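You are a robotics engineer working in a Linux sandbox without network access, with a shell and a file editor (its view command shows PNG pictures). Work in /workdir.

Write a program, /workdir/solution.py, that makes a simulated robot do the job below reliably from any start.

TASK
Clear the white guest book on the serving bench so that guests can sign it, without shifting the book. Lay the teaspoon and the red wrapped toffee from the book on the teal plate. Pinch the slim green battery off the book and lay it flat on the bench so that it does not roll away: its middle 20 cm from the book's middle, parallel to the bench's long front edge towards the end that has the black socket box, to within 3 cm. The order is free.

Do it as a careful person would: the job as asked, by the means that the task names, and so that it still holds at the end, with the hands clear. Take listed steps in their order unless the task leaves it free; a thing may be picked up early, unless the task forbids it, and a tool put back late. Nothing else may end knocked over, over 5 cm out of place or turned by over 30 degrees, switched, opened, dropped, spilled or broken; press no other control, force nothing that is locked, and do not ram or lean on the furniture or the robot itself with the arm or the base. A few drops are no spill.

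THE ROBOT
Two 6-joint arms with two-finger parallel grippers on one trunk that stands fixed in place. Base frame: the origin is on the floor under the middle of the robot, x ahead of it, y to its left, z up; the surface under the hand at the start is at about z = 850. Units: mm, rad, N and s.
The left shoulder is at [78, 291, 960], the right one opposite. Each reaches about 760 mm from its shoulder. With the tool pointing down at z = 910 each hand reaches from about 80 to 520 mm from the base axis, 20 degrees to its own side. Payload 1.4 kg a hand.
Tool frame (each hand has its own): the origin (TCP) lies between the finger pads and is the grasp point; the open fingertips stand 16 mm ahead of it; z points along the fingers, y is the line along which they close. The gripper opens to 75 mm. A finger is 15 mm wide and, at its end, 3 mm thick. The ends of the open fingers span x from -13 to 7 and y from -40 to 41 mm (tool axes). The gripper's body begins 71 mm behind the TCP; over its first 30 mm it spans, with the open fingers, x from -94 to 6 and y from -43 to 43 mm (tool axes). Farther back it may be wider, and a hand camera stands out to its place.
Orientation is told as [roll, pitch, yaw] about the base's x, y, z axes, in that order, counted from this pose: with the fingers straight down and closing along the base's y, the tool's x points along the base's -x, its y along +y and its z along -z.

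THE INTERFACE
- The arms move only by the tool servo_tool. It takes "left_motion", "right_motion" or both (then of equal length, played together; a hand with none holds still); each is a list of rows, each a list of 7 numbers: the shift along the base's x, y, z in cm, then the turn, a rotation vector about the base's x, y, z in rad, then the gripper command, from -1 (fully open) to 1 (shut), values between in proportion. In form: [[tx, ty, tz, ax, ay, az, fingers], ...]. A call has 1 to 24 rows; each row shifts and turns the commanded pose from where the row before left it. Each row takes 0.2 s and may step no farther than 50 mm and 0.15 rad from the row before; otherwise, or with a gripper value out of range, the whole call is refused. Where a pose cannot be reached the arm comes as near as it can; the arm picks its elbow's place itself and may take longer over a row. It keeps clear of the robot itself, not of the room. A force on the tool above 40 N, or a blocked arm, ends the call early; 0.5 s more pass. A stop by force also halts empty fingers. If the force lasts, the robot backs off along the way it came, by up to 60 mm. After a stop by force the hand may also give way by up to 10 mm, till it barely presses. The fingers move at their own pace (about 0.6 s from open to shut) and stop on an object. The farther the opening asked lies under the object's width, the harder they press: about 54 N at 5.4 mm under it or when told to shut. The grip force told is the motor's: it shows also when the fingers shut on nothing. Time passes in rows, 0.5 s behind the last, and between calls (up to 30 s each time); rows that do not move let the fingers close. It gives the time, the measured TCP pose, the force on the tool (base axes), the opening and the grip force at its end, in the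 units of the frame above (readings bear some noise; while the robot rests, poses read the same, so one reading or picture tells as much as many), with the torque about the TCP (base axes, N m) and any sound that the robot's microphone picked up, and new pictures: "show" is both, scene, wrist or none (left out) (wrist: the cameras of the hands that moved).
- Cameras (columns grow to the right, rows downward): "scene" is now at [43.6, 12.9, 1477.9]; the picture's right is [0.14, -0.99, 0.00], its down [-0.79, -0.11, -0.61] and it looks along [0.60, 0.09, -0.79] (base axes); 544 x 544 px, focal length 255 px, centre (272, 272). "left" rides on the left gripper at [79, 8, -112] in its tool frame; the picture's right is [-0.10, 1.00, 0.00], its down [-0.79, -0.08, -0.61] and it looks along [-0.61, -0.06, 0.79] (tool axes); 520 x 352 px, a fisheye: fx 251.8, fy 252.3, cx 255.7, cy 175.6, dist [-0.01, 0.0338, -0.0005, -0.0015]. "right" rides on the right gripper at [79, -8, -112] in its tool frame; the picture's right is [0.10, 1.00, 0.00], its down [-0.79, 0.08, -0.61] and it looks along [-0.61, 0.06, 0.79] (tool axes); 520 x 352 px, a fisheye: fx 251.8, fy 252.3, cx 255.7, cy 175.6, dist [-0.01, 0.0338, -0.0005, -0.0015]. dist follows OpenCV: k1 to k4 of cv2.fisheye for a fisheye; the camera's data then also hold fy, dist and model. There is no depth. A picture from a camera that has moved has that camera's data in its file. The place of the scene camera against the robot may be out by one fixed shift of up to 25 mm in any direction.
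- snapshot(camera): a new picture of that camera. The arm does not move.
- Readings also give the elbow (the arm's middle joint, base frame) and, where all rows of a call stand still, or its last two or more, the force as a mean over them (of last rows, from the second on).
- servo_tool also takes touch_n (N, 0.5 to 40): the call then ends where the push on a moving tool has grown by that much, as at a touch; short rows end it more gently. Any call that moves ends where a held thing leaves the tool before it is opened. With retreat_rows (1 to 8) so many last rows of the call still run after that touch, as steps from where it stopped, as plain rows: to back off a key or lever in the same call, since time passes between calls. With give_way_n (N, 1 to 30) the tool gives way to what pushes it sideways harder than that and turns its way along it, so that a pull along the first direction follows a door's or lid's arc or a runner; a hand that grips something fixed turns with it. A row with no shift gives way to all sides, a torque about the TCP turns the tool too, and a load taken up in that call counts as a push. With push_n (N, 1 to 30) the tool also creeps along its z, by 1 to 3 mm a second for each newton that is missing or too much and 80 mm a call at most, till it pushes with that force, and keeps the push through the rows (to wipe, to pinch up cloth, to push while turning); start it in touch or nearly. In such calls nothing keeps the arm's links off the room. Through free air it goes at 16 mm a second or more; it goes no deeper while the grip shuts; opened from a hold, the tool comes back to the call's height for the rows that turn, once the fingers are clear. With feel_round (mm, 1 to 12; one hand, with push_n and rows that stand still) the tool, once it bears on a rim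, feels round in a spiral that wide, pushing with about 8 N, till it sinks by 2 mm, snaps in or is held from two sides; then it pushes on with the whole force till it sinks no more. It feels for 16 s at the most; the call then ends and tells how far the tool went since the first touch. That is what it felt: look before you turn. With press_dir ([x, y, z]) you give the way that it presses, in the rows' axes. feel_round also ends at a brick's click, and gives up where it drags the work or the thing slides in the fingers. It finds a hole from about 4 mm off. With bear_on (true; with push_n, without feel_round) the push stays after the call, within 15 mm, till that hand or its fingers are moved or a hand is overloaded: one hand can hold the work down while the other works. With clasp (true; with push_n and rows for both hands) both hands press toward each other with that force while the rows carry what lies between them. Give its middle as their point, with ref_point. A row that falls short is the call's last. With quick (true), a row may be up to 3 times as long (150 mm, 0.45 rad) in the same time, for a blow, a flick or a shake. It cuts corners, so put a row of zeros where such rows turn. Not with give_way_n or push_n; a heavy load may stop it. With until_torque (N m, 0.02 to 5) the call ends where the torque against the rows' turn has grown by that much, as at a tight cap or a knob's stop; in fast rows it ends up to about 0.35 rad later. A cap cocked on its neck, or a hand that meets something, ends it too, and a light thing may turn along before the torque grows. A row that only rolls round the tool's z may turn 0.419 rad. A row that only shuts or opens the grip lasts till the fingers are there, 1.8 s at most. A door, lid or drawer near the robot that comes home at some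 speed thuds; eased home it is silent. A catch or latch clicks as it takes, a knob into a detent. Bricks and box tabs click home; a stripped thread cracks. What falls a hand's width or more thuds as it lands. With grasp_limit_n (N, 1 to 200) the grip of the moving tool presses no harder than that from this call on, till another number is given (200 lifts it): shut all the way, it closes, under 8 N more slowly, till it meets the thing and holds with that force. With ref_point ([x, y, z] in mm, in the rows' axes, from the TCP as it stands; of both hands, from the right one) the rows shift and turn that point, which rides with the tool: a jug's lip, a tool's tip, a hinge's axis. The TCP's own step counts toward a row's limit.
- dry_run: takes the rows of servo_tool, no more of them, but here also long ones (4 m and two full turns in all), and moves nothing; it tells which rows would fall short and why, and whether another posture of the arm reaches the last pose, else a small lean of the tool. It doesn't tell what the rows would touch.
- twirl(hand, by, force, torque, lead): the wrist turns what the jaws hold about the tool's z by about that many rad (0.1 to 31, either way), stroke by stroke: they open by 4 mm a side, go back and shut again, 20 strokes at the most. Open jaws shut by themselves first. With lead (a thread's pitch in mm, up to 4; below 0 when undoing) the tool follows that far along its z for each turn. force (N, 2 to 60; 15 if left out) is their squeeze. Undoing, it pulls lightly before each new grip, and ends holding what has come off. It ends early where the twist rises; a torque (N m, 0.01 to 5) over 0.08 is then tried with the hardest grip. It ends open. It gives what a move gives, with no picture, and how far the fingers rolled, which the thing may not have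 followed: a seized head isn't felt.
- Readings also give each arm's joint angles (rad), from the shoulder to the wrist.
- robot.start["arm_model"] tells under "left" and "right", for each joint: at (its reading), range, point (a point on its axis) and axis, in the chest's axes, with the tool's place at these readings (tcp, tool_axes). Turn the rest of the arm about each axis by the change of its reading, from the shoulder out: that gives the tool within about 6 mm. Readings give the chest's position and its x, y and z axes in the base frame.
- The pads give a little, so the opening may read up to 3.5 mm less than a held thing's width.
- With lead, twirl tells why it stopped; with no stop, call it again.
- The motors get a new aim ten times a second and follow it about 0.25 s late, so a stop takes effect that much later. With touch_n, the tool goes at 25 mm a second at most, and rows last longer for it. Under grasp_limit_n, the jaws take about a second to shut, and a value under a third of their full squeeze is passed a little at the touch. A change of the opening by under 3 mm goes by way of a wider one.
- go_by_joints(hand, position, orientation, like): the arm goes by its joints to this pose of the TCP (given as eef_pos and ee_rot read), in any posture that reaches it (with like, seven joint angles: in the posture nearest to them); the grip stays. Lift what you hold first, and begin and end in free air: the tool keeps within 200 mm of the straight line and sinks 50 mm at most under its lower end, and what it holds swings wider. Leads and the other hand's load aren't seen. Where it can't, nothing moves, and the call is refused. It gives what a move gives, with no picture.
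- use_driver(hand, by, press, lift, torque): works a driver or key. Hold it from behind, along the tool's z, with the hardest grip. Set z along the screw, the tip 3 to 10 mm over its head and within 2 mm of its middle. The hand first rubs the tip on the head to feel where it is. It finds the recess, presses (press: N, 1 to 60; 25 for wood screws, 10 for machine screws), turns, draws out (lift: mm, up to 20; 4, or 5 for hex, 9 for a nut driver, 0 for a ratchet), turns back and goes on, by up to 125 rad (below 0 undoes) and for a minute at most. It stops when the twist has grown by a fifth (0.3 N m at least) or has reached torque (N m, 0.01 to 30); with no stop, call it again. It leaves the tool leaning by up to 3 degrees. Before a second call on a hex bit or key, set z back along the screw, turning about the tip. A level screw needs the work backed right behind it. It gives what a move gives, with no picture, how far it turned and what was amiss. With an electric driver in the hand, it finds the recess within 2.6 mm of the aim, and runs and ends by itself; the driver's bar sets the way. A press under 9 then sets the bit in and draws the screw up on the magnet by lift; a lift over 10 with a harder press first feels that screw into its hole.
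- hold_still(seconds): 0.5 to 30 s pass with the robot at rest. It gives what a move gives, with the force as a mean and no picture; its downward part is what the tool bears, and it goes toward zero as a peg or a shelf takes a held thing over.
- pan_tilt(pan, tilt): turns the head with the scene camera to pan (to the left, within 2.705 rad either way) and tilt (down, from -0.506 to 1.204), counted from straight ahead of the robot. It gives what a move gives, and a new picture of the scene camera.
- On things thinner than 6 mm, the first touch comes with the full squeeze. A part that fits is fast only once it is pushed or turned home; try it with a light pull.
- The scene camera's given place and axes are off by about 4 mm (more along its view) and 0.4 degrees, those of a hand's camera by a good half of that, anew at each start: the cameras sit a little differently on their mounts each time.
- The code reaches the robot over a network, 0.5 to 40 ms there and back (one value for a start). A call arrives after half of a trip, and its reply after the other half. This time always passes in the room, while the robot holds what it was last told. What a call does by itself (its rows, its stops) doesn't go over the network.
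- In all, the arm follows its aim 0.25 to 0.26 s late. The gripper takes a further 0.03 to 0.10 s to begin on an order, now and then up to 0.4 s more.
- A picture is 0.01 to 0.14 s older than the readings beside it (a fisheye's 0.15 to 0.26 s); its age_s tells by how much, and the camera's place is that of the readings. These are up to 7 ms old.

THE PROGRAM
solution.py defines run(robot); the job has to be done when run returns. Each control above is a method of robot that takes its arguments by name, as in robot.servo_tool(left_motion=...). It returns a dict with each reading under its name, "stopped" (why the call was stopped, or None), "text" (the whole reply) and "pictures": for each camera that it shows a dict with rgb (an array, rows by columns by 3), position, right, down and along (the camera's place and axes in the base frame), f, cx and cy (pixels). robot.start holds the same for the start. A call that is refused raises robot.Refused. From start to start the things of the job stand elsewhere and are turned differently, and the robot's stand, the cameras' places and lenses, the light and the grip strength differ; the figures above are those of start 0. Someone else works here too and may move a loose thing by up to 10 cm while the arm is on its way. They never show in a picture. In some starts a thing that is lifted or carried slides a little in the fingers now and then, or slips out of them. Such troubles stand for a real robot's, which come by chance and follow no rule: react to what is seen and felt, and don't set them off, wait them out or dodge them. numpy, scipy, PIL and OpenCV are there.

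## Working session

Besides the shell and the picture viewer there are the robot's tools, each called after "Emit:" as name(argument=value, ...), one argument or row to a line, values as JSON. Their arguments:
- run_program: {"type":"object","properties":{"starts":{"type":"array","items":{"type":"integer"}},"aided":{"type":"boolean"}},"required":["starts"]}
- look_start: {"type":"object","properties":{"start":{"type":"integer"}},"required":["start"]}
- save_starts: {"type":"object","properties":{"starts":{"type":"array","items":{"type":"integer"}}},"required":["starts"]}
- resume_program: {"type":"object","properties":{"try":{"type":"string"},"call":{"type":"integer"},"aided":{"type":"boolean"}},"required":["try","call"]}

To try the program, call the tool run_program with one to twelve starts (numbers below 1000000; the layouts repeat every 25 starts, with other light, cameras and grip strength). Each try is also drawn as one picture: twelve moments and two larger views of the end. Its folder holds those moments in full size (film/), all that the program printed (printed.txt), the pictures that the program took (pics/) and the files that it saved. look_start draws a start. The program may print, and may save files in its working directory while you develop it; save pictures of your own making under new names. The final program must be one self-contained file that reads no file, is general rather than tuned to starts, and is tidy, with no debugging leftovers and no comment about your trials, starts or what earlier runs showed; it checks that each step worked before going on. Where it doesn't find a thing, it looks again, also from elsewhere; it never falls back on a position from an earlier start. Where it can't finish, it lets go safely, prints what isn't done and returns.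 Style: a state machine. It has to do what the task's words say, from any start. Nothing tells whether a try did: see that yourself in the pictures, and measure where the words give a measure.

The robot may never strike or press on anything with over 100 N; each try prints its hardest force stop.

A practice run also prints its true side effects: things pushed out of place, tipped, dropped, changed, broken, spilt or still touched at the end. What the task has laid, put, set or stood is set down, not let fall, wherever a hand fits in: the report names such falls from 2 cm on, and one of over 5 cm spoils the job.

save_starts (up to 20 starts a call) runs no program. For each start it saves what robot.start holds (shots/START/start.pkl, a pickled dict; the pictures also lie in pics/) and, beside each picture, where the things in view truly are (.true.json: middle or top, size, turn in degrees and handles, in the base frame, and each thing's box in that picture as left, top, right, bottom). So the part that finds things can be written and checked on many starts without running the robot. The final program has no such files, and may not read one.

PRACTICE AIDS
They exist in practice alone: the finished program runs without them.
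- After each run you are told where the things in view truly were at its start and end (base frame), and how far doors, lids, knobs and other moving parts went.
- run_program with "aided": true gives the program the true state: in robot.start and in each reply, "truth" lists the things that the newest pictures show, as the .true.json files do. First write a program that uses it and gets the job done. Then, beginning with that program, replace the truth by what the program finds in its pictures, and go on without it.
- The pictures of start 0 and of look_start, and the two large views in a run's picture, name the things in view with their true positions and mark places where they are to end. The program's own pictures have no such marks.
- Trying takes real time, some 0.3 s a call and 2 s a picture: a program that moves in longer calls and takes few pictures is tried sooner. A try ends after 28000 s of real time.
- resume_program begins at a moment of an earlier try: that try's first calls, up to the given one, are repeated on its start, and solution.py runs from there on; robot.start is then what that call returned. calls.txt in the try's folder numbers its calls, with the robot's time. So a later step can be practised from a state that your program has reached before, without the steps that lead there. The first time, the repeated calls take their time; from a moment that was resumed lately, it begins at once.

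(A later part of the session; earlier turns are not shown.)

```bash
cd /workdir; ls; cat build.sh; wc -l src/*; cat src/a_head.py src/b_see.py
```

```text
build.sh
fing.py
fing2.py
jan.py
kin.py
mont.py
pics
probe_head.py
runs
shots
solution.py
src
start0
summ.py
t_plan.py
t_scene.py
vis0.py
#!/bin/bash
cd /workdir; cat src/a_head.py src/b_see.py src/c_arm.py src/d_plan.py src/e_job.py > solution.py
for f in "$@"; do cat src/$f.py >> solution.py; done
python3 -c "import solution" && wc -l solution.py
  153 src/a_head.py
  347 src/b_see.py
  203 src/c_arm.py
  151 src/d_plan.py
  252 src/e_job.py
   61 src/z_debug.py
 1167 total
"""Clear the guest book: teaspoon and toffee onto the plate, battery onto the bench.

The head camera maps the bench. Each hand camera then finds its own true pose from the
outlines of book and plate, which takes out the sag and play of the arm, and guides the
pinch. Things are carried low and set down by touch. Units: mm, rad, N.
"""
from dataclasses import dataclass, replace
from enum import Enum, auto

import cv2
import numpy as np
from scipy.ndimage import map_coordinates
from scipy.optimize import least_squares
from scipy.spatial.transform import Rotation

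BENCH_Z = 850.0
BOOK_SIZE = np.array([155.0, 205.0])
BOOK_Z = BENCH_Z + 11
PLATE_RADIUS = 99.5
PLATE_FLAT_RADIUS = 68.0
PLATE_FLOOR_Z = BENCH_Z + 5
PLATE_RIM_Z = BENCH_Z + 20
BATTERY_OFFSET = 200.0
SOCKET_SIDE = -1        # the socket box is fixed at the bench's right end, seen from its front

FULL_GAP = 75.0
TOOL_DOWN = np.diag([-1.0, 1.0, -1.0])
UP = np.array([0.0, 0.0, 1.0])
# Sections of a finger from its tip back: tool z, least and greatest tool x, thickness.
FINGER = np.array([[16, -8, 7, 3], [-13, -26, 6.5, 9], [-50, -52, 6.5, 22], [-66, -66, 6.5, 27]])


@dataclass(frozen=True, eq=False)
class Kind:
    """A thing as a row of stations: place along it, half width, middle height, half height."""
    name: str
    stations: np.ndarray
    coloured_from: int      # the first station of the part that has the thing's colour
    pinches: tuple          # places along it to pinch at, the best first
    least_gap: float        # the fingers read less than this when they hold nothing


SPOON = Kind("teaspoon", np.array([
    [-70, 2, 3, 1], [-66, 4.6, 2.5, 1], [-52, 4.7, 1.5, 1], [-19, 3, 7, 1], [12, 1.8, 12.5, 1],
    [21, 2.5, 12, 1.5], [26, 8.5, 8, 2.5], [35, 13, 6, 4], [46, 14.5, 5, 4.5], [58, 12, 5, 4],
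    [66, 7, 6, 2.5], [70, 1, 7, 1]]), 0, (-19, -10, -28, 0), 1.2)
TOFFEE = Kind("toffee", np.array([
    [-15, 5, 6, 4], [-10, 2.5, 6, 2], [-8, 7.5, 6, 6], [8, 7.5, 6, 6], [10, 2.5, 6, 2],
    [15, 5, 6, 4]]), 0, (0, -4, 4), 4.0)
BATTERY = Kind("battery", np.array([
    [-25, 7.2, 7.2, 7.2], [-11, 7.2, 7.2, 7.2], [25, 7.2, 7.2, 7.2]]), 1,
    (0, -6, 6, -12, 12, -18, 18), 6.0)
KINDS = (BATTERY, SPOON, TOFFEE)


def heading(angle):
    return np.array([np.cos(angle), np.sin(angle)])


def turn2(angle):
    return np.array([[np.cos(angle), -np.sin(angle)], [np.sin(angle), np.cos(angle)]])


def wrap(angle, period=2 * np.pi):
    return (angle + period / 2) % period - period / 2


def rotation(vector):
    return cv2.Rodrigues(np.asarray(vector, float))[0]


def rotation_vector(matrix):
    return Rotation.from_matrix(matrix).as_rotvec()


def tool_axes(tilt, yaw):
    """Fingers closing level, leaning forward by tilt in the direction yaw."""
    return rotation(yaw * UP) @ rotation([0, -tilt, 0]) @ TOOL_DOWN


def at_height(xy, z):
    xy = np.asarray(xy, float)
    return np.concatenate([xy, np.broadcast_to(z, xy.shape[:-1])[..., None]], -1)


def ramp(value, low, high):
    return np.clip((value - low) / (high - low), 0, 1)


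def distance(a, b):
    return np.linalg.norm(np.subtract(a, b), axis=-1)


@dataclass
class Thing:
    kind: Kind
    xy: np.ndarray
    yaw: float
    z: float                # the height of what it lies on

    def point(self, along):
        return self.xy + np.multiply.outer(along, heading(self.yaw))


class Layout:
    """What is known of the bench top."""

    def __init__(self, book, book_yaw, plate):
        self.book, self.book_yaw, self.plate = book, book_yaw, plate
        self.edge_yaw = None        # the direction square to the front edge, into the bench
        self.edge_offset = None
        self.things = {}

    def outside_book(self, xy):
        """How far the points lie outside the book's outline; below 0 inside."""
        return (np.abs((xy - self.book) @ turn2(self.book_yaw)) - BOOK_SIZE / 2).max(-1)

    def behind_edge(self, xy):
        return xy @ heading(self.edge_yaw) - self.edge_offset

    def surface(self, xy):
        """The height of bench, book or plate at the points."""
        radius = distance(xy, self.plate)
        dish = np.interp(radius, [PLATE_FLAT_RADIUS, PLATE_RADIUS], [PLATE_FLOOR_Z, PLATE_RIM_Z])
        rest = np.where(self.outside_book(xy) < 0, BOOK_Z, BENCH_Z)
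        return np.where(radius < PLATE_RADIUS, dish, rest)

    def top(self, xy, leave_out):
        """The height of whatever stands at the points, but for the thing of one kind."""
        height = self.surface(xy)
        for thing in self.things.values():
            if thing.kind is not leave_out:
                along, wide, middle, high = thing.kind.stations.T
                local = (xy - thing.xy) @ turn2(thing.yaw)
                s = local[..., 0]
                inside = np.abs(local[..., 1]) < np.interp(s, along, wide, -1, -1)
                tall = thing.z + np.interp(s, along, middle + high)
                height = np.where(inside, np.maximum(height, tall), height)
        return height

    def battery_goal(self):
        return self.book + BATTERY_OFFSET * heading(self.edge_yaw + SOCKET_SIDE * np.pi / 2)

    def in_place(self, kind):
        thing = self.things.get(kind)
        if thing is None:
            return False
        if kind is BATTERY:
            return distance(thing.xy, self.battery_goal()) < 20
        ends = thing.point(kind.stations[[0, -1], 0])
        return distance(ends, self.plate).max() < PLATE_RADIUS - 5


# ---------------------------------------------------------------- seeing

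class View:
    """A picture whose camera pose can be corrected by a shift and a turn about a pivot."""

    def __init__(self, picture, pivot=None):
        self.picture = picture
        self.rgb = picture["rgb"].astype(np.float32)
        self.read_origin = np.array(picture["position"], float)
        self.read_axes = np.array([picture[k] for k in ("right", "down", "along")], float).T
        self.pivot = self.read_origin.copy() if pivot is None else pivot
        self.clear = np.ones(self.rgb.shape[:2], np.float32)
        self.correct(np.zeros(6))

    def correct(self, error):
        turn = rotation(error[3:6])
        self.origin = self.pivot + error[:3] + turn @ (self.read_origin - self.pivot)
        self.axes = turn @ self.read_axes

    def pixels(self, in_camera):
        pic = self.picture
        x, y, z = np.moveaxis(in_camera, -1, 0)
        if pic.get("model") == "fisheye":
            radius = np.hypot(x, y) + 1e-9
            angle = np.minimum(np.arctan2(radius, z), 1.5)
            scale = angle * np.polyval([*pic["dist"][::-1], 1], angle ** 2) / radius
        else:
            scale = 1 / np.maximum(z, 1e-3)
        return np.stack([pic["cx"] - 0.5 + pic["f"] * scale * x,
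                         pic["cy"] - 0.5 + pic.get("fy", pic["f"]) * scale * y], -1)

    def project(self, points):
        return self.pixels((points - self.origin) @ self.axes)


class HandView(View):
    """A hand camera's picture, with the gripper masked out."""

    def __init__(self, picture, tcp, tool, gap, mount_error):
        super().__init__(picture, tcp)
        self.read_origin += tool @ mount_error
        self.correct(np.zeros(6))
        self.mount = tool.T @ (self.read_origin - tcp)
        self.mount_axes = tool.T @ self.read_axes
        self.gap = gap
        rows, columns = np.indices(self.clear.shape)
        hidden = np.hypot(columns - picture["cx"], rows - picture["cy"]) > 1.04 * picture["f"]
        hidden = (hidden | (rows > picture["cy"] + 0.25 * picture["f"])).astype(np.uint8)
        for side in (-1, 1):
            fill_sections(hidden, self.tool_pixels(self.finger(side)))
        self.clear = 1 - cv2.dilate(hidden, np.ones((9, 9), np.uint8)).astype(np.float32)

    def tool_pixels(self, points, shift=0):
        return self.pixels((points - self.mount - shift) @ self.mount_axes)

    def finger(self, side):
        return np.array([[[x, side * (self.gap / 2 + y), z] for x in (far, near) for y in (0, thick)]
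                         for z, far, near, thick in FINGER])

    def mount_shift(self):
        """How far the camera sits from its assumed place, told by the fingertips, or None."""
        grey, zoom, tips, seen = self.rgb.mean(2), 4, [], []
        for side in (-1, 1):
            tip = np.array([FINGER[0, 2], side * self.gap / 2, FINGER[0, 0]])
            pixel = self.tool_pixels(tip)
            middle = np.round(pixel + [3 * side, 5])
            shape = np.zeros((21 * zoom, 21 * zoom), np.uint8)
            fill_sections(shape, (self.tool_pixels(self.finger(side)) - middle + 10.5) * zoom - 0.5)
            window = cv2.resize(cv2.getRectSubPix(grey, (37, 37), tuple(middle)), None,
                                fx=zoom, fy=zoom, interpolation=cv2.INTER_CUBIC)
            shape = cv2.GaussianBlur(1 - shape.astype(np.float32), (0, 0), zoom)
            _, match, _, place = cv2.minMaxLoc(cv2.matchTemplate(window, shape, cv2.TM_CCOEFF_NORMED))
            if match < 0.9:
                return None
            tips.append(tip)
            seen.append(pixel + np.array(place) / zoom - 8)
        tips, seen = np.array(tips), np.array(seen)
        return least_squares(lambda shift: np.r_[(self.tool_pixels(tips, shift) - seen).ravel() / 0.4,
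                                                 shift / 1.5], np.zeros(3)).x


def fill_sections(image, sections):
    """Draws the body spanned by each pair of neighbouring sections, given in pixels."""
    fixed = np.round(np.clip(sections, -4000, 4000) * 16).astype(np.int32)
    for first, second in zip(fixed, fixed[1:]):
        cv2.fillConvexPoly(image, cv2.convexHull(np.vstack([first, second])), 1, cv2.LINE_8, 4)


class TopView:
    """A picture redrawn as seen from straight above, on a level plane."""

    def __init__(self, view, middle, half_size, z, step):
        self.view, self.z, self.step = view, z, step
        self.corner = np.subtract(middle, half_size)
        counts = (2 * np.broadcast_to(half_size, 2) / step).astype(int) + 1
        self.xy = self.corner + step * np.stack(np.meshgrid(*map(np.arange, counts)), -1)
        pixels = view.project(at_height(self.xy, z)).astype(np.float32)
        self.rgb = cv2.remap(view.rgb, pixels, None, cv2.INTER_LINEAR)
        self.clear = (cv2.remap(view.clear, pixels, None, cv2.INTER_LINEAR) > 0.99).astype(np.float32)

    def cells(self, points):
        """Where points of any height show in the top."""
        rays = points - self.view.origin
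        hits = self.view.origin + rays * (self.z - self.view.origin[2]) / np.minimum(rays[..., 2:], -1)
        return (hits[..., :2] - self.corner) / self.step

    def whiteness(self):
        red, green, blue = np.moveaxis(self.rgb + 5, -1, 0)
        return (ramp(blue / red, 0.68, 0.85) * ramp(green / red, 1.4, 1.25)
                * ramp(np.minimum(red, green), 55, 90))

    def tealness(self):
        red, green, blue = np.moveaxis(self.rgb + 5, -1, 0)
        return ramp(np.minimum(green, blue) / red, 1.25, 1.5) * ramp(green, 35, 60)

    def likeness(self, kind):
        """From 0 to 1, how far each cell stands out from its ground in a thing's colour."""
        red, green, blue = np.moveaxis(self.rgb, -1, 0)
        if kind is TOFFEE:
            return self.standing_out((red - green) / (red + green + 10), 0.55)
        if kind is BATTERY:
            other = np.maximum(red, blue)
            return self.standing_out((green - other) / (green + other + 10), 0.2)
        bright = self.rgb.max(2)
        ground = -self.ground(-bright)
        dark = np.clip((ground - bright) / (0.7 * ground + 10), 0, 1)
        coloured = np.maximum(self.likeness(TOFFEE), self.likeness(BATTERY))
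        return dark * ramp(coloured, 0.6, 0.35)

    def ground(self, feature):
        size = int(42 / self.step) | 1
        kernel = np.ones((size, size), np.uint8)
        smooth = cv2.blur(feature, (3, 3))
        lowest = cv2.erode(np.where(self.clear > 0, smooth, np.float32(1e3)), kernel)
        return np.minimum(cv2.dilate(np.where(lowest < 1e3, lowest, np.float32(-255)), kernel), 1)

    def standing_out(self, feature, pure):
        ground = self.ground(feature)
        return np.clip((feature - ground) / np.maximum(pure - ground, 0.6 * pure), 0, 1)

    def search(self, likeness, outline, yaws, rim, allowed=None):
        """The best place and yaw for a flat shape, filled and with an empty rim round it."""
        reach = int((np.abs(outline).max() * 1.3 + rim) / self.step)
        evidence = (likeness - 0.3) * self.clear
        rim_kernel = cv2.getStructuringElement(cv2.MORPH_ELLIPSE, (2 * int(rim / self.step) + 1,) * 2)
        best = (-np.inf, None, None)
        for yaw in yaws:
            shape = np.zeros((2 * reach + 1,) * 2, np.uint8)
            fill_sections(shape, outline @ turn2(yaw).T / self.step + reach)
            around = cv2.dilate(shape, rim_kernel) - shape
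            stamp = (shape / shape.sum() - around / around.sum()).astype(np.float32)
            score = cv2.filter2D(evidence, -1, stamp, borderType=cv2.BORDER_CONSTANT)
            if allowed is not None:
                score[~allowed] = -1
            _, peak, _, (column, row) = cv2.minMaxLoc(score)
            if peak > best[0]:
                best = (peak, self.xy[row, column].copy(), yaw)
        return best


BOOK_OUTLINE = np.array([[[-1, -1], [-1, 1]], [[1, -1], [1, 1]]]) * BOOK_SIZE / 2
CIRCLE = heading(np.linspace(0, 2 * np.pi, 72, endpoint=False)).T
PLATE_OUTLINE = PLATE_RADIUS * CIRCLE.reshape(2, -1, 2)


def landmark_edges(origin, book, book_yaw, plate):
    """Points on the outlines of book and plate as seen from origin, and their outward normals."""
    normals = np.repeat([[1, 0], [0, 1], [-1, 0], [0, -1]], 24, axis=0)
    spread = np.tile(np.linspace(-0.92, 0.92, 24), 4)[:, None]
    points = book + ((normals + spread * normals[:, ::-1]) * BOOK_SIZE / 2) @ turn2(book_yaw).T
    normals = normals @ turn2(book_yaw).T
    side_shows = ((origin[:2] - points) * normals).sum(1) > 0
    return (np.vstack([at_height(points, np.where(side_shows, BENCH_Z, BOOK_Z)),
                       at_height(plate + PLATE_RADIUS * CIRCLE, PLATE_RIM_Z - 1)]),
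            at_height(np.vstack([normals, CIRCLE]), 0))


def align(view, guess, spread):
    """Fits the outlines of book and plate to a picture.

    The unknowns are the camera's error (6), the book's place and yaw (3) and the plate's
    place (2), each held to its guess within its spread. Returns them, and on how many
    points of the book's outline and of the plate's the picture agrees.
    """
    blueness = np.where(view.clear > 0, view.rgb[..., 2] - view.rgb[..., 0], np.nan)

    def edges(state):
        view.correct(state)
        return landmark_edges(view.origin, state[6:8], state[8], state[9:])

    state = guess
    for reach in (14, 8, 4, 3) if isinstance(view, HandView) else (5, 3):
        points, normals = edges(state)
        pixels = view.project(points)
        tangent = view.project(points + np.cross(UP, normals)) - pixels
        outward = tangent[:, ::-1] * [1, -1] / (distance(tangent, 0)[:, None] + 1e-9)
        outward *= np.sign(((view.project(points + normals) - pixels) * outward).sum(1))[:, None]
        steps = np.arange(-reach - 1.5, reach + 1.51, 0.25)
        samples = pixels[:, None] + steps[:, None] * outward[:, None]
        profile = map_coordinates(blueness, samples.T[::-1], order=1, cval=np.nan).T
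        drop = np.nan_to_num(profile[:, :-12] - profile[:, 12:])
        strongest = drop.argmax(1)
        near_peak = np.abs(np.arange(drop.shape[1]) - strongest[:, None]) <= 6
        weight = np.maximum(drop - 0.7 * drop.max(1, keepdims=True), 0) * near_peak + 1e-9
        found = pixels + ((weight @ steps[6:-6]) / weight.sum(1))[:, None] * outward
        good = (drop.max(1) > 12) & np.isfinite(profile[:, 4 * reach - 8:4 * reach + 21]).all(1)

        def misses(change):
            points, _ = edges(guess + change * spread)
            return ((view.project(points) - found) * outward).sum(1)

        def residuals(change):
            scaled = misses(change)[good] / max(0.6, reach / 6)
            return np.r_[np.sign(scaled) * np.sqrt(np.log1p(scaled ** 2)), 0.7 * change]

        change = least_squares(residuals, (state - guess) / spread, max_nfev=25).x
        state = guess + change * spread
    agrees = good & (np.abs(misses(change)) < 1.3)
    return state, agrees[:-len(CIRCLE)].sum(), agrees[-len(CIRCLE):].sum()


def body_sections(thing):
    along, wide, middle, high = thing.kind.stations[thing.kind.coloured_from:].T
    ring = CIRCLE[::6]
    across = np.multiply.outer(np.outer(wide, ring[:, 0]), heading(thing.yaw + np.pi / 2))
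    return at_height(thing.point(along)[:, None] + across,
                     thing.z + middle[:, None] + np.outer(high, ring[:, 1]))


def fit_thing(view, guess):
    """Moves a thing's model until it covers its image. Returns it with a score from 0 to 1."""
    kind = guess.kind
    length = kind.stations[-1, 0]
    top = TopView(view, guess.xy, length + 45, guess.z + 6, 0.5 if isinstance(view, HandView) else 1.0)
    likeness = top.likeness(kind)
    evidence = (likeness - 0.42) * top.clear

    def placed(offset):
        return Thing(kind, guess.xy + turn2(guess.yaw) @ offset[:2], guess.yaw + offset[2] / length, guess.z)

    def covered(thing):
        mask = np.zeros(evidence.shape, np.uint8)
        fill_sections(mask, top.cells(body_sections(thing)))
        return mask

    def merit(offset, image):
        mask = covered(placed(offset))
        return cv2.mean(image, mask)[0] * cv2.countNonZero(mask)

    offset = np.zeros(3)
    moves = np.array([[1, 0, 0], [0, 1, 0], [0, 0, 1], [0, 0.6, 0.6], [0, 0.6, -0.6]])
    for stride in (4, 2, 1, 0.5, 0.25):
        image = cv2.GaussianBlur(evidence, (0, 0), max(stride, 0.5) / top.step)
        best = merit(offset, image)
        for _ in range(6):
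            trials = offset + stride * np.vstack([moves, -moves])
            merits = [merit(trial, image) for trial in trials]
            if max(merits) <= best:
                break
            best, offset = max(merits), trials[np.argmax(merits)]
    thing = placed(offset)
    mask = covered(thing)
    around = cv2.dilate(mask, np.ones((2 * int(7 / top.step) + 1,) * 2, np.uint8)) - mask
    shown, shown_around = mask * top.clear > 0, around * top.clear > 0
    if shown.sum() < 0.4 * mask.sum() + 1 or not shown_around.any():
        return thing, 0.0
    if kind is BATTERY:
        thing = point_cap_backward(top, thing, np.median(top.rgb[shown_around], axis=0))
    return thing, likeness[shown].mean() - likeness[shown_around].mean()


def point_cap_backward(top, battery, ground_colour):
    """The green part alone doesn't tell at which end the silver cap is: looks at both."""
    cap_end, green_start, green_end = BATTERY.stations[:, 0]
    flipped = Thing(BATTERY, battery.point(green_start + green_end), battery.yaw + np.pi, battery.z)

    def contrast(thing):
        cap = at_height(thing.point(np.linspace(cap_end + 1, green_start - 4, 8)), thing.z + 10)
        cells = top.cells(cap).astype(np.float32)[None]
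        colours = cv2.remap(top.rgb, cells, None, cv2.INTER_LINEAR)[0]
        shown = cv2.remap(top.clear, cells, None, cv2.INTER_NEAREST)[0]
        return (distance(colours, ground_colour) * shown).mean()

    return max((battery, flipped), key=contrast)


def find_thing(view, layout, kind, middle, half_size):
    """Looks for a thing on the bench top within a window. Returns it or None."""
    top = TopView(view, middle, half_size, BOOK_Z + 4, 2.0)
    along, wide = kind.stations[kind.coloured_from:, :2].T
    outline = np.stack([np.c_[along, -wide], np.c_[along, wide]], 1)
    yaws = np.linspace(0, 2 * np.pi, 60, endpoint=False) if kind is SPOON else np.arange(12) * np.pi / 12
    lies_on = np.maximum(top.whiteness(), top.tealness())
    lies_on = np.maximum(lies_on, (top.rgb[..., 0] > top.rgb[..., 2] + 15) & (top.rgb[..., 1] > 45))
    shown = cv2.blur(top.clear, (25, 25))
    allowed = (cv2.blur(lies_on * top.clear, (25, 25)) > 0.55 * shown) & (layout.behind_edge(top.xy) > 0)
    score, xy, yaw = top.search(top.likeness(kind), outline, yaws, 8, allowed)
    if score < 0.12:
        return None
    thing = Thing(kind, xy, yaw, BOOK_Z)
    for _ in range(2):
        thing.z = float(layout.surface(thing.xy))
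        thing, score = fit_thing(view, thing)
        if abs(layout.surface(thing.xy) - thing.z) < 1.5:
            break
    thing.score = score
    return thing if score > (0.3 if isinstance(view, HandView) else 0.17) else None


def find_front_edge(view, layout):
    """The bench's front edge is the long, straight step from dark to bright before the book."""
    depths, spread = np.arange(-330.0, -BOOK_SIZE[0] / 2 - 8), np.linspace(-330, 330, 67)
    grid = np.stack(np.meshgrid(depths, spread, indexing="ij"), -1)
    best = (15, None, None)
    for yaw in np.radians(np.arange(-30, 30.1, 0.5)):
        pixels = view.project(at_height(layout.book + grid @ turn2(yaw).T, BENCH_Z)).astype(np.float32)
        strip = cv2.remap(view.rgb, pixels, None, cv2.INTER_LINEAR)[..., 1]
        rise = np.minimum(strip[6:] - strip[:-6], 90).mean(1)
        if rise.max() > best[0]:
            best = (rise.max(), yaw, layout.book @ heading(yaw) + depths[rise.argmax() + 3])
    return best[1:]


def map_bench(picture):
    """Finds book, plate, front edge and things in a head picture. Returns a Layout or None."""
    view = View(picture)
    top = TopView(view, (520, 0), (300, 600), BOOK_Z, 3.0)
    book_score, book, yaw = top.search(top.whiteness(), BOOK_OUTLINE, np.radians(np.arange(-90, 90, 5)), 15)
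    plate_score, plate, _ = top.search(top.tealness(), PLATE_OUTLINE, [0], 15)
    if min(book_score, plate_score) < 0.4:
        return None
    spread = np.array([0.01, 0.01, 12, 0.004, 0.004, 0.0001, 20, 20, 0.2, 20, 20])
    state, on_book, on_plate = align(view, np.r_[np.zeros(6), book, yaw, plate], spread)
    if on_book < 55 or on_plate < 40:
        return None
    layout = Layout(state[6:8], state[8], state[9:])
    layout.edge_yaw, layout.edge_offset = find_front_edge(view, layout)
    if layout.edge_yaw is None:
        return None
    middle = layout.book + (130 - layout.behind_edge(layout.book)) * heading(layout.edge_yaw)
    for kind in KINDS:
        thing = find_thing(view, layout, kind, middle, (210, 470))
        if thing:
            layout.things[kind] = thing
    return layout
```

```bash
cd /workdir; cat src/c_arm.py src/d_plan.py
```

```text
# ---------------------------------------------------------------- moving

class Interrupted(Exception):
    """A move was cut short, or can't be made."""


class Arm:
    """One arm. Poses are true ones, in the frame of the layout: the read pose plus its error."""

    FRICTION_LAG = np.array([3.0, 12.0, 9.0, 6.5, 5.0, 4.0]) * 1e-3
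    ELBOW, LEAST_ELBOW_BEND = 2, 0.5

    def __init__(self, robot, side):
        self.robot, self.side = robot, side
        model, chest = robot.start["arm_model"][side], np.array(robot.start["chest position"])
        self.real = np.linalg.norm(model["axis"], axis=1) > 0.5
        self.model_angles, self.limits, axes, points = (
            np.array(model[key], float)[self.real] for key in ("at", "range", "axis", "point"))
        self.joint_axes, self.joint_points = axes / distance(axes, 0)[:, None], points + chest
        self.model_tcp = model["tcp"] + chest
        self.model_tool = Rotation.from_matrix(np.array(model["tool_axes"]).T).as_matrix()
        self.shoulder = self.joint_points[0, :2]
        self.reply = robot.start
        self.error = np.zeros(6)        # true pose less read pose: a shift and a turn about the TCP
        self.error_known = False
        self.mount_shifts = []
        self.lead = np.zeros(6)         # how far each joint's command is ahead of the joint
        self.opening = FULL_GAP
        self.parked = False

    def forward(self, angles):
        """The TCP, the tool's axes and the Jacobian at these joint angles."""
        turn, shift, axes, points = np.eye(3), np.zeros(3), [], []
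        for axis, point, change in zip(self.joint_axes, self.joint_points, angles - self.model_angles):
            axes.append(turn @ axis)
            points.append(turn @ point + shift)
            turn = turn @ rotation(axis * change)
            shift = points[-1] - turn @ point
        tcp = turn @ self.model_tcp + shift
        return tcp, turn @ self.model_tool, np.c_[np.cross(axes, tcp - points), axes].T

    def inverse(self, tcp, tool, angles):
        """The joint angles for a read pose, starting from the given ones, or None."""
        weights = np.repeat([1.0, 200.0], 3)
        lowest, highest = self.limits.T.copy()
        lowest[self.ELBOW] = 0.28
        for _ in range(20):
            at, axes, jacobian = self.forward(angles)
            miss = weights * np.r_[tcp - at, rotation_vector(tool @ axes.T)]
            if np.abs(miss).max() < 0.02:
                return angles
            jacobian = weights[:, None] * jacobian
            step = np.linalg.solve(jacobian.T @ jacobian + 20 * np.eye(6), jacobian.T @ miss)
            angles = np.clip(angles + step / max(1, np.abs(step).max() / 0.5), lowest, highest)
        return None

    def as_read(self, tcp, tool):
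        return tcp - self.error[:3], rotation(-self.error[3:]) @ tool

    def reaches(self, tcp, tool):
        """Whether the pose can be taken with some room left in every joint."""
        angles = self.inverse(*self.as_read(tcp, tool), self.model_angles)
        return (angles is not None and angles[self.ELBOW] > self.LEAST_ELBOW_BEND
                and np.abs(angles[:, None] - self.limits).min() > 0.06)

    def reading(self, name):
        return self.reply[f"{self.side}_{name}"]

    @property
    def gap(self):
        return self.reading("finger_gap")

    @property
    def read_pose(self):
        turn = Rotation.from_euler("xyz", self.reading("ee_rot")).as_matrix()
        return np.array(self.reading("eef_pos"), float), turn @ TOOL_DOWN

    @property
    def tcp(self):
        return self.read_pose[0] + self.error[:3]

    @property
    def tool(self):
        return rotation(self.error[3:]) @ self.read_pose[1]

    @property
    def angles(self):
        read = np.array(self.reading("joint angles"))[self.real]
        exact = self.inverse(*self.read_pose, read)
        return read if exact is None else exact

    def play(self, steps, **options):
        """Sends steps of the commanded pose (mm, rad), cut to the sizes that a call takes."""
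        rows = []
        for step in np.array(steps, float):
            parts = int(max(distance(step[:3], 0) / 45, distance(step[3:], 0) / 0.14)) + 1
            row = [*(step[:3] / parts / 10), *(step[3:] / parts), 1 - 2 * self.opening / FULL_GAP]
            rows += [[float(value) for value in row]] * parts
        for first in range(0, len(rows), 24):
            self.reply = self.robot.servo_tool(**{f"{self.side}_motion": rows[first:first + 24]}, **options)
            self.parked = False
            if self.reply["stopped"]:
                self.lead = np.zeros(6)
                raise Interrupted(self.reply["stopped"])

    def follow(self, path):
        """Leads the joints along a path, each ahead of its aim by the lag that friction gives."""
        poses = [self.forward(path[0] + self.lead)]
        for before, angles in zip(path, path[1:]):
            self.lead = np.clip(self.lead + 6 * (angles - before), -self.FRICTION_LAG, self.FRICTION_LAG)
            poses.append(self.forward(angles + self.lead))
        self.play([np.r_[b[0] - a[0], rotation_vector(b[1] @ a[1].T)] for a, b in zip(poses, poses[1:])])
        self.lead = self.lead + 0.3 * (path[-1] - self.angles)

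    def move(self, tcp, tool, pace=20.0):
        """Goes straight to a pose, easing in and out, at a mean pace in mm a row."""
        start, start_tool = self.read_pose
        goal, goal_tool = self.as_read(tcp, tool)
        turn = rotation_vector(goal_tool @ start_tool.T)
        count = int(max(distance(goal, start) / pace, distance(turn, 0) / 0.07)) + 1
        path = [self.angles]
        for part in 0.5 - 0.5 * np.cos(np.pi * np.arange(1, count + 1) / count):
            angles = self.inverse(start + part * (goal - start), rotation(part * turn) @ start_tool, path[-1])
            if angles is not None:
                path.append(angles)
        if angles is None:
            raise Interrupted("the pose is out of reach")
        self.follow(path)

    def settle(self, tcp, tool, pace, within):
        """Moves to a pose and corrects until the readings agree. Returns whether they do."""
        for _ in range(4):
            self.move(tcp, tool, pace)
            if np.all(np.abs(self.tcp - tcp) < within):
                return True
        return False

    def nudge(self, sideways):
        """Shifts the hand along its closing line, by the first joint alone where that serves."""
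        angles, line = self.angles, self.tool[:, 1]
        lever = self.forward(angles)[2][:3, 0] @ line
        if abs(lever) > 200:
            self.follow([angles, angles + np.eye(6)[0] * sideways / lever])
        else:
            self.move(self.tcp + sideways * line, self.tool)

    def rise_to(self, z, pace=8.0):
        """Goes straight up, as far towards z as the arm reaches."""
        tcp, tool = self.tcp, self.tool
        for height in np.arange(z, tcp[2] + 3, -8.0):
            goal = at_height(tcp[:2], height)
            if self.inverse(*self.as_read(goal, tool), self.angles) is not None:
                self.move(goal, tool, pace)
                return

    def touch_down(self, expected_z):
        """Sinks in small steps till the hand stops following, then takes the pressure off."""
        step, heights = 2.0, [self.tcp[2]]
        while heights[-1] > expected_z - 12:
            self.play([[0, 0, -step, 0, 0, 0]])
            heights.append(self.tcp[2])
            behind = step * np.arange(len(heights)) + heights
            pressed = behind[-1] - behind[-6:].min()
            stalled = len(heights) > 2 and heights[-3] - heights[-1] < 0.5 * step
            if stalled and (heights[-1] < expected_z + 2.5 or pressed > 8):
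                self.play([[0, 0, pressed, 0, 0, 0]])
                return True
        return False

    def set_fingers(self, opening, rows=2, **options):
        self.opening = float(np.clip(opening, 0, FULL_GAP))
        self.play(np.zeros((rows, 6)), **options)

    def park(self):
        """Lifts the hand off the bench and draws it aside, out of the head camera's view."""
        if self.parked:
            return
        self.rise_to(BOOK_Z + 75)
        tcp, outward = self.tcp, np.sign(self.shoulder[1])
        if tcp[2] < BOOK_Z + 120:
            inward = 70 * (self.shoulder - tcp[:2]) / distance(self.shoulder, tcp[:2])
            self.move(at_height(tcp[:2] + inward, BOOK_Z + 110), self.tool)
        self.opening = FULL_GAP
        self.move(np.array([290, 450 * outward, 1010.0]), tool_axes(0.2, 0.3 * outward), 26)
        self.parked = True

    def view(self):
        """A new picture from the hand, with the camera's mount checked against the fingertips."""
        self.reply = self.robot.snapshot(camera=self.side)
        picture = self.reply["pictures"][self.side]

        def corrected():
            mount_error = np.median(self.mount_shifts, axis=0) if self.mount_shifts else np.zeros(3)
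            return HandView(picture, *self.read_pose, self.gap, mount_error), mount_error

        view, mount_error = corrected()
        shift = view.mount_shift() if self.opening > 0 else None
        if shift is None:
            return view
        self.mount_shifts.append(mount_error + shift)
        return corrected()[0]


# ---------------------------------------------------------------- planning

PAD = np.array([0.0, 0.0, 9.5])     # the middle of what the pads cover of a low thing, in the tool
CAMERA = np.array([79.0, 0.0, -112.0])
TIP_CLEARANCE = 2.2
LOOK_HEIGHT, READY_HEIGHT = 48.0, 22.0
TILTS = np.radians([25, 29, 33, 37, 41, 44, 47, 50])


@dataclass
class Grip:
    """A way to pinch a thing: where along it, the hand's yaw against it, opening and tilt."""
    along: float
    aside: float
    yaw: float
    opening: float
    tilt: float = 0.0

    def pose(self, thing):
        tool = tool_axes(self.tilt, thing.yaw + self.yaw)
        point = thing.point(self.along) + self.aside * heading(thing.yaw + np.pi / 2)
        tip_drop = -(tool @ [FINGER[0, 2], 0, FINGER[0, 0]])[2]
        return at_height(point - (tool @ PAD)[:2], thing.z + TIP_CLEARANCE + tip_drop), tool


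@dataclass
class Transfer:
    arm: Arm
    grip: Grip
    goal: Thing
    goal_tilt: float
    cost: float


def crowding(layout, thing, grip):
    """How near the fingers come to anything else while they sink and close: 0 is free, 1 a hit."""
    point = thing.point(grip.along) + grip.aside * heading(thing.yaw + np.pi / 2)
    for margin, verdict in ((0, 1.0), (2, 0.5), (4, 0.2), (8, 0.05)):
        ahead = np.linspace(-9 - margin, 9 + margin, 9)
        aside = np.linspace(-1, 1, 41) * (grip.opening / 2 + 4 + margin)
        swept = point + np.stack(np.meshgrid(ahead, aside), -1) @ turn2(thing.yaw + grip.yaw).T
        if layout.top(swept, thing.kind).max() > thing.z + 4:
            return verdict
    return 0.0


def grips(layout, thing):
    """The least crowded grip for each yaw of the hand, with its cost, the best first."""
    kind, options = thing.kind, []
    along, wide = kind.stations[:, :2].T
    slants = (0,) if kind is SPOON else (0, -0.25, 0.25)
    for slant in slants:
        choices = [(rank + (22 - spare) / 4, Grip(place, 0, slant, 2 * np.interp(place, along, wide) + spare))
                   for rank, place in enumerate(kind.pinches) for spare in (22, 15, 9)]
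        options.append([(cost + 30 * abs(slant), grip) for cost, grip in choices])
    if kind is not SPOON:
        options.append([(15 + abs(aside), Grip(0, aside, np.pi / 2, 2 * along[-1] + 16))
                        for aside in (0, -3, 3, -6, 6)])
    best = [min(((cost + 100 * crowding(layout, thing, grip), grip) for cost, grip in choices),
                key=lambda option: option[0]) for choices in options]
    both_ways = [(cost, replace(grip, yaw=grip.yaw + flip)) for cost, grip in best for flip in (0, np.pi)]
    return sorted(both_ways, key=lambda option: option[0])


def workable(layout, arm, thing, grip):
    """Whether the arm reaches the grip and the way down to it, with its camera clear."""
    tcp, tool = grip.pose(thing)
    camera = tcp + tool @ CAMERA
    under_camera = layout.top(camera[:2] + 22 * CIRCLE[::6], thing.kind).max()
    return (camera[2] - 24 > under_camera
            and arm.reaches(tcp + (LOOK_HEIGHT - 10) * UP, tool) and arm.reaches(tcp, tool))


def elbow_room(layout, thing):
    """The least distance from a thing's middle line to that of any other."""
    def line(some):
        return some.point(np.linspace(*some.kind.stations[[0, -1], 0], 15))
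    return min([distance(line(thing)[:, None], line(other)).min()
                for other in layout.things.values() if other.kind is not thing.kind], default=np.inf)


def final_places(layout, kind, yaw):
    """Where the thing may end, lying at this yaw, with a cost each."""
    if kind is BATTERY:
        spots = layout.battery_goal() + np.vstack([[0, 0], 12 * CIRCLE[::12]])
        places = [Thing(kind, spot, yaw, BENCH_Z) for spot in spots]
        return [(distance(place.xy, spots[0]) / 4, place) for place in places
                if elbow_room(layout, place) > 22 and layout.surface(place.xy) == BENCH_Z]
    aside = heading(yaw + np.pi / 2)
    if kind is SPOON:
        spots = [(abs(shift) / 5, layout.plate + shift * aside) for shift in (0, -15, 15, -30, 30)]
    else:
        spots = [(0, layout.plate + 46 * way) for way in CIRCLE[::6]] + [(2, layout.plate)]
    places = [(cost, Thing(kind, spot, yaw, PLATE_FLOOR_Z)) for cost, spot in spots]
    return [(cost + max(0, 44 - elbow_room(layout, place)) / 2, place) for cost, place in places
            if elbow_room(layout, place) > 26]


def relay_places(layout, thing, yaw):
    """Level, free places before the robot where the other hand can take the thing over."""
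    places = []
    for spot in np.mgrid[380:620:20, -120:140:20].reshape(2, -1).T.astype(float):
        place = Thing(thing.kind, spot, yaw, float(layout.surface(spot)))
        ends = place.point(thing.kind.stations[[0, -1], 0] * 0.8)
        around = np.vstack([ends, spot + 30 * CIRCLE[::6]])
        if (np.all(layout.surface(around) == place.z) and layout.behind_edge(around).min() > 30
                and elbow_room(layout, place) > 35 and distance(spot, thing.xy) > 40):
            places.append((40 + (spot[0] + abs(spot[1])) / 20, place))
    return places


def plan_goal(layout, arm, thing, grip, relay):
    """The best place and tilt to set the thing down at with this grip, with its cost, or None."""
    tilt = min(grip.tilt, max(TILTS[3], grip.tilt - 0.2)) if thing.kind is TOFFEE else grip.tilt
    target = layout.battery_goal() if thing.kind is BATTERY else layout.plate
    outward = np.arctan2(*(target - arm.shoulder)[::-1])
    square = layout.edge_yaw if thing.kind is BATTERY else outward
    options = []
    for extra, yaw in ((0, thing.yaw), (3, square - grip.yaw)):
        places = relay_places(layout, thing, yaw) if relay else final_places(layout, thing.kind, yaw)
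        twist = abs(wrap(yaw + grip.yaw - square))
        options += [(cost + extra + 6 * twist ** 2 + distance(place.xy, thing.xy) / 100, place)
                    for cost, place in places]
    for cost, place in sorted(options, key=lambda option: option[0])[:6]:
        if workable(layout, arm, place, replace(grip, tilt=tilt)):
            return place, tilt, cost
    return None


def plan_transfer(layout, arms, thing):
    """Chooses arm, grip and goal for a thing: straight to its place if possible. Or None."""
    options = [option for option in grips(layout, thing) if option[0] < 100]
    for relay in (False, True):
        best = None
        for arm in arms:
            outward = np.arctan2(*(thing.xy - arm.shoulder)[::-1])
            for cost, grip in options:
                twist = abs(wrap(thing.yaw + grip.yaw - outward))
                for tilt in TILTS if twist < 2.0 else ():
                    so_far = cost + 3 * twist + 25 * (tilt - TILTS[0])
                    if best and so_far > best.cost:
                        break
                    tilted = replace(grip, tilt=tilt)
                    goal = workable(layout, arm, thing, tilted) and plan_goal(layout, arm, thing, tilted, relay)
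                    if goal and (not best or so_far + goal[2] < best.cost):
                        best = Transfer(arm, tilted, goal[0], goal[1], so_far + goal[2])
        if best:
            return best
    return None
```

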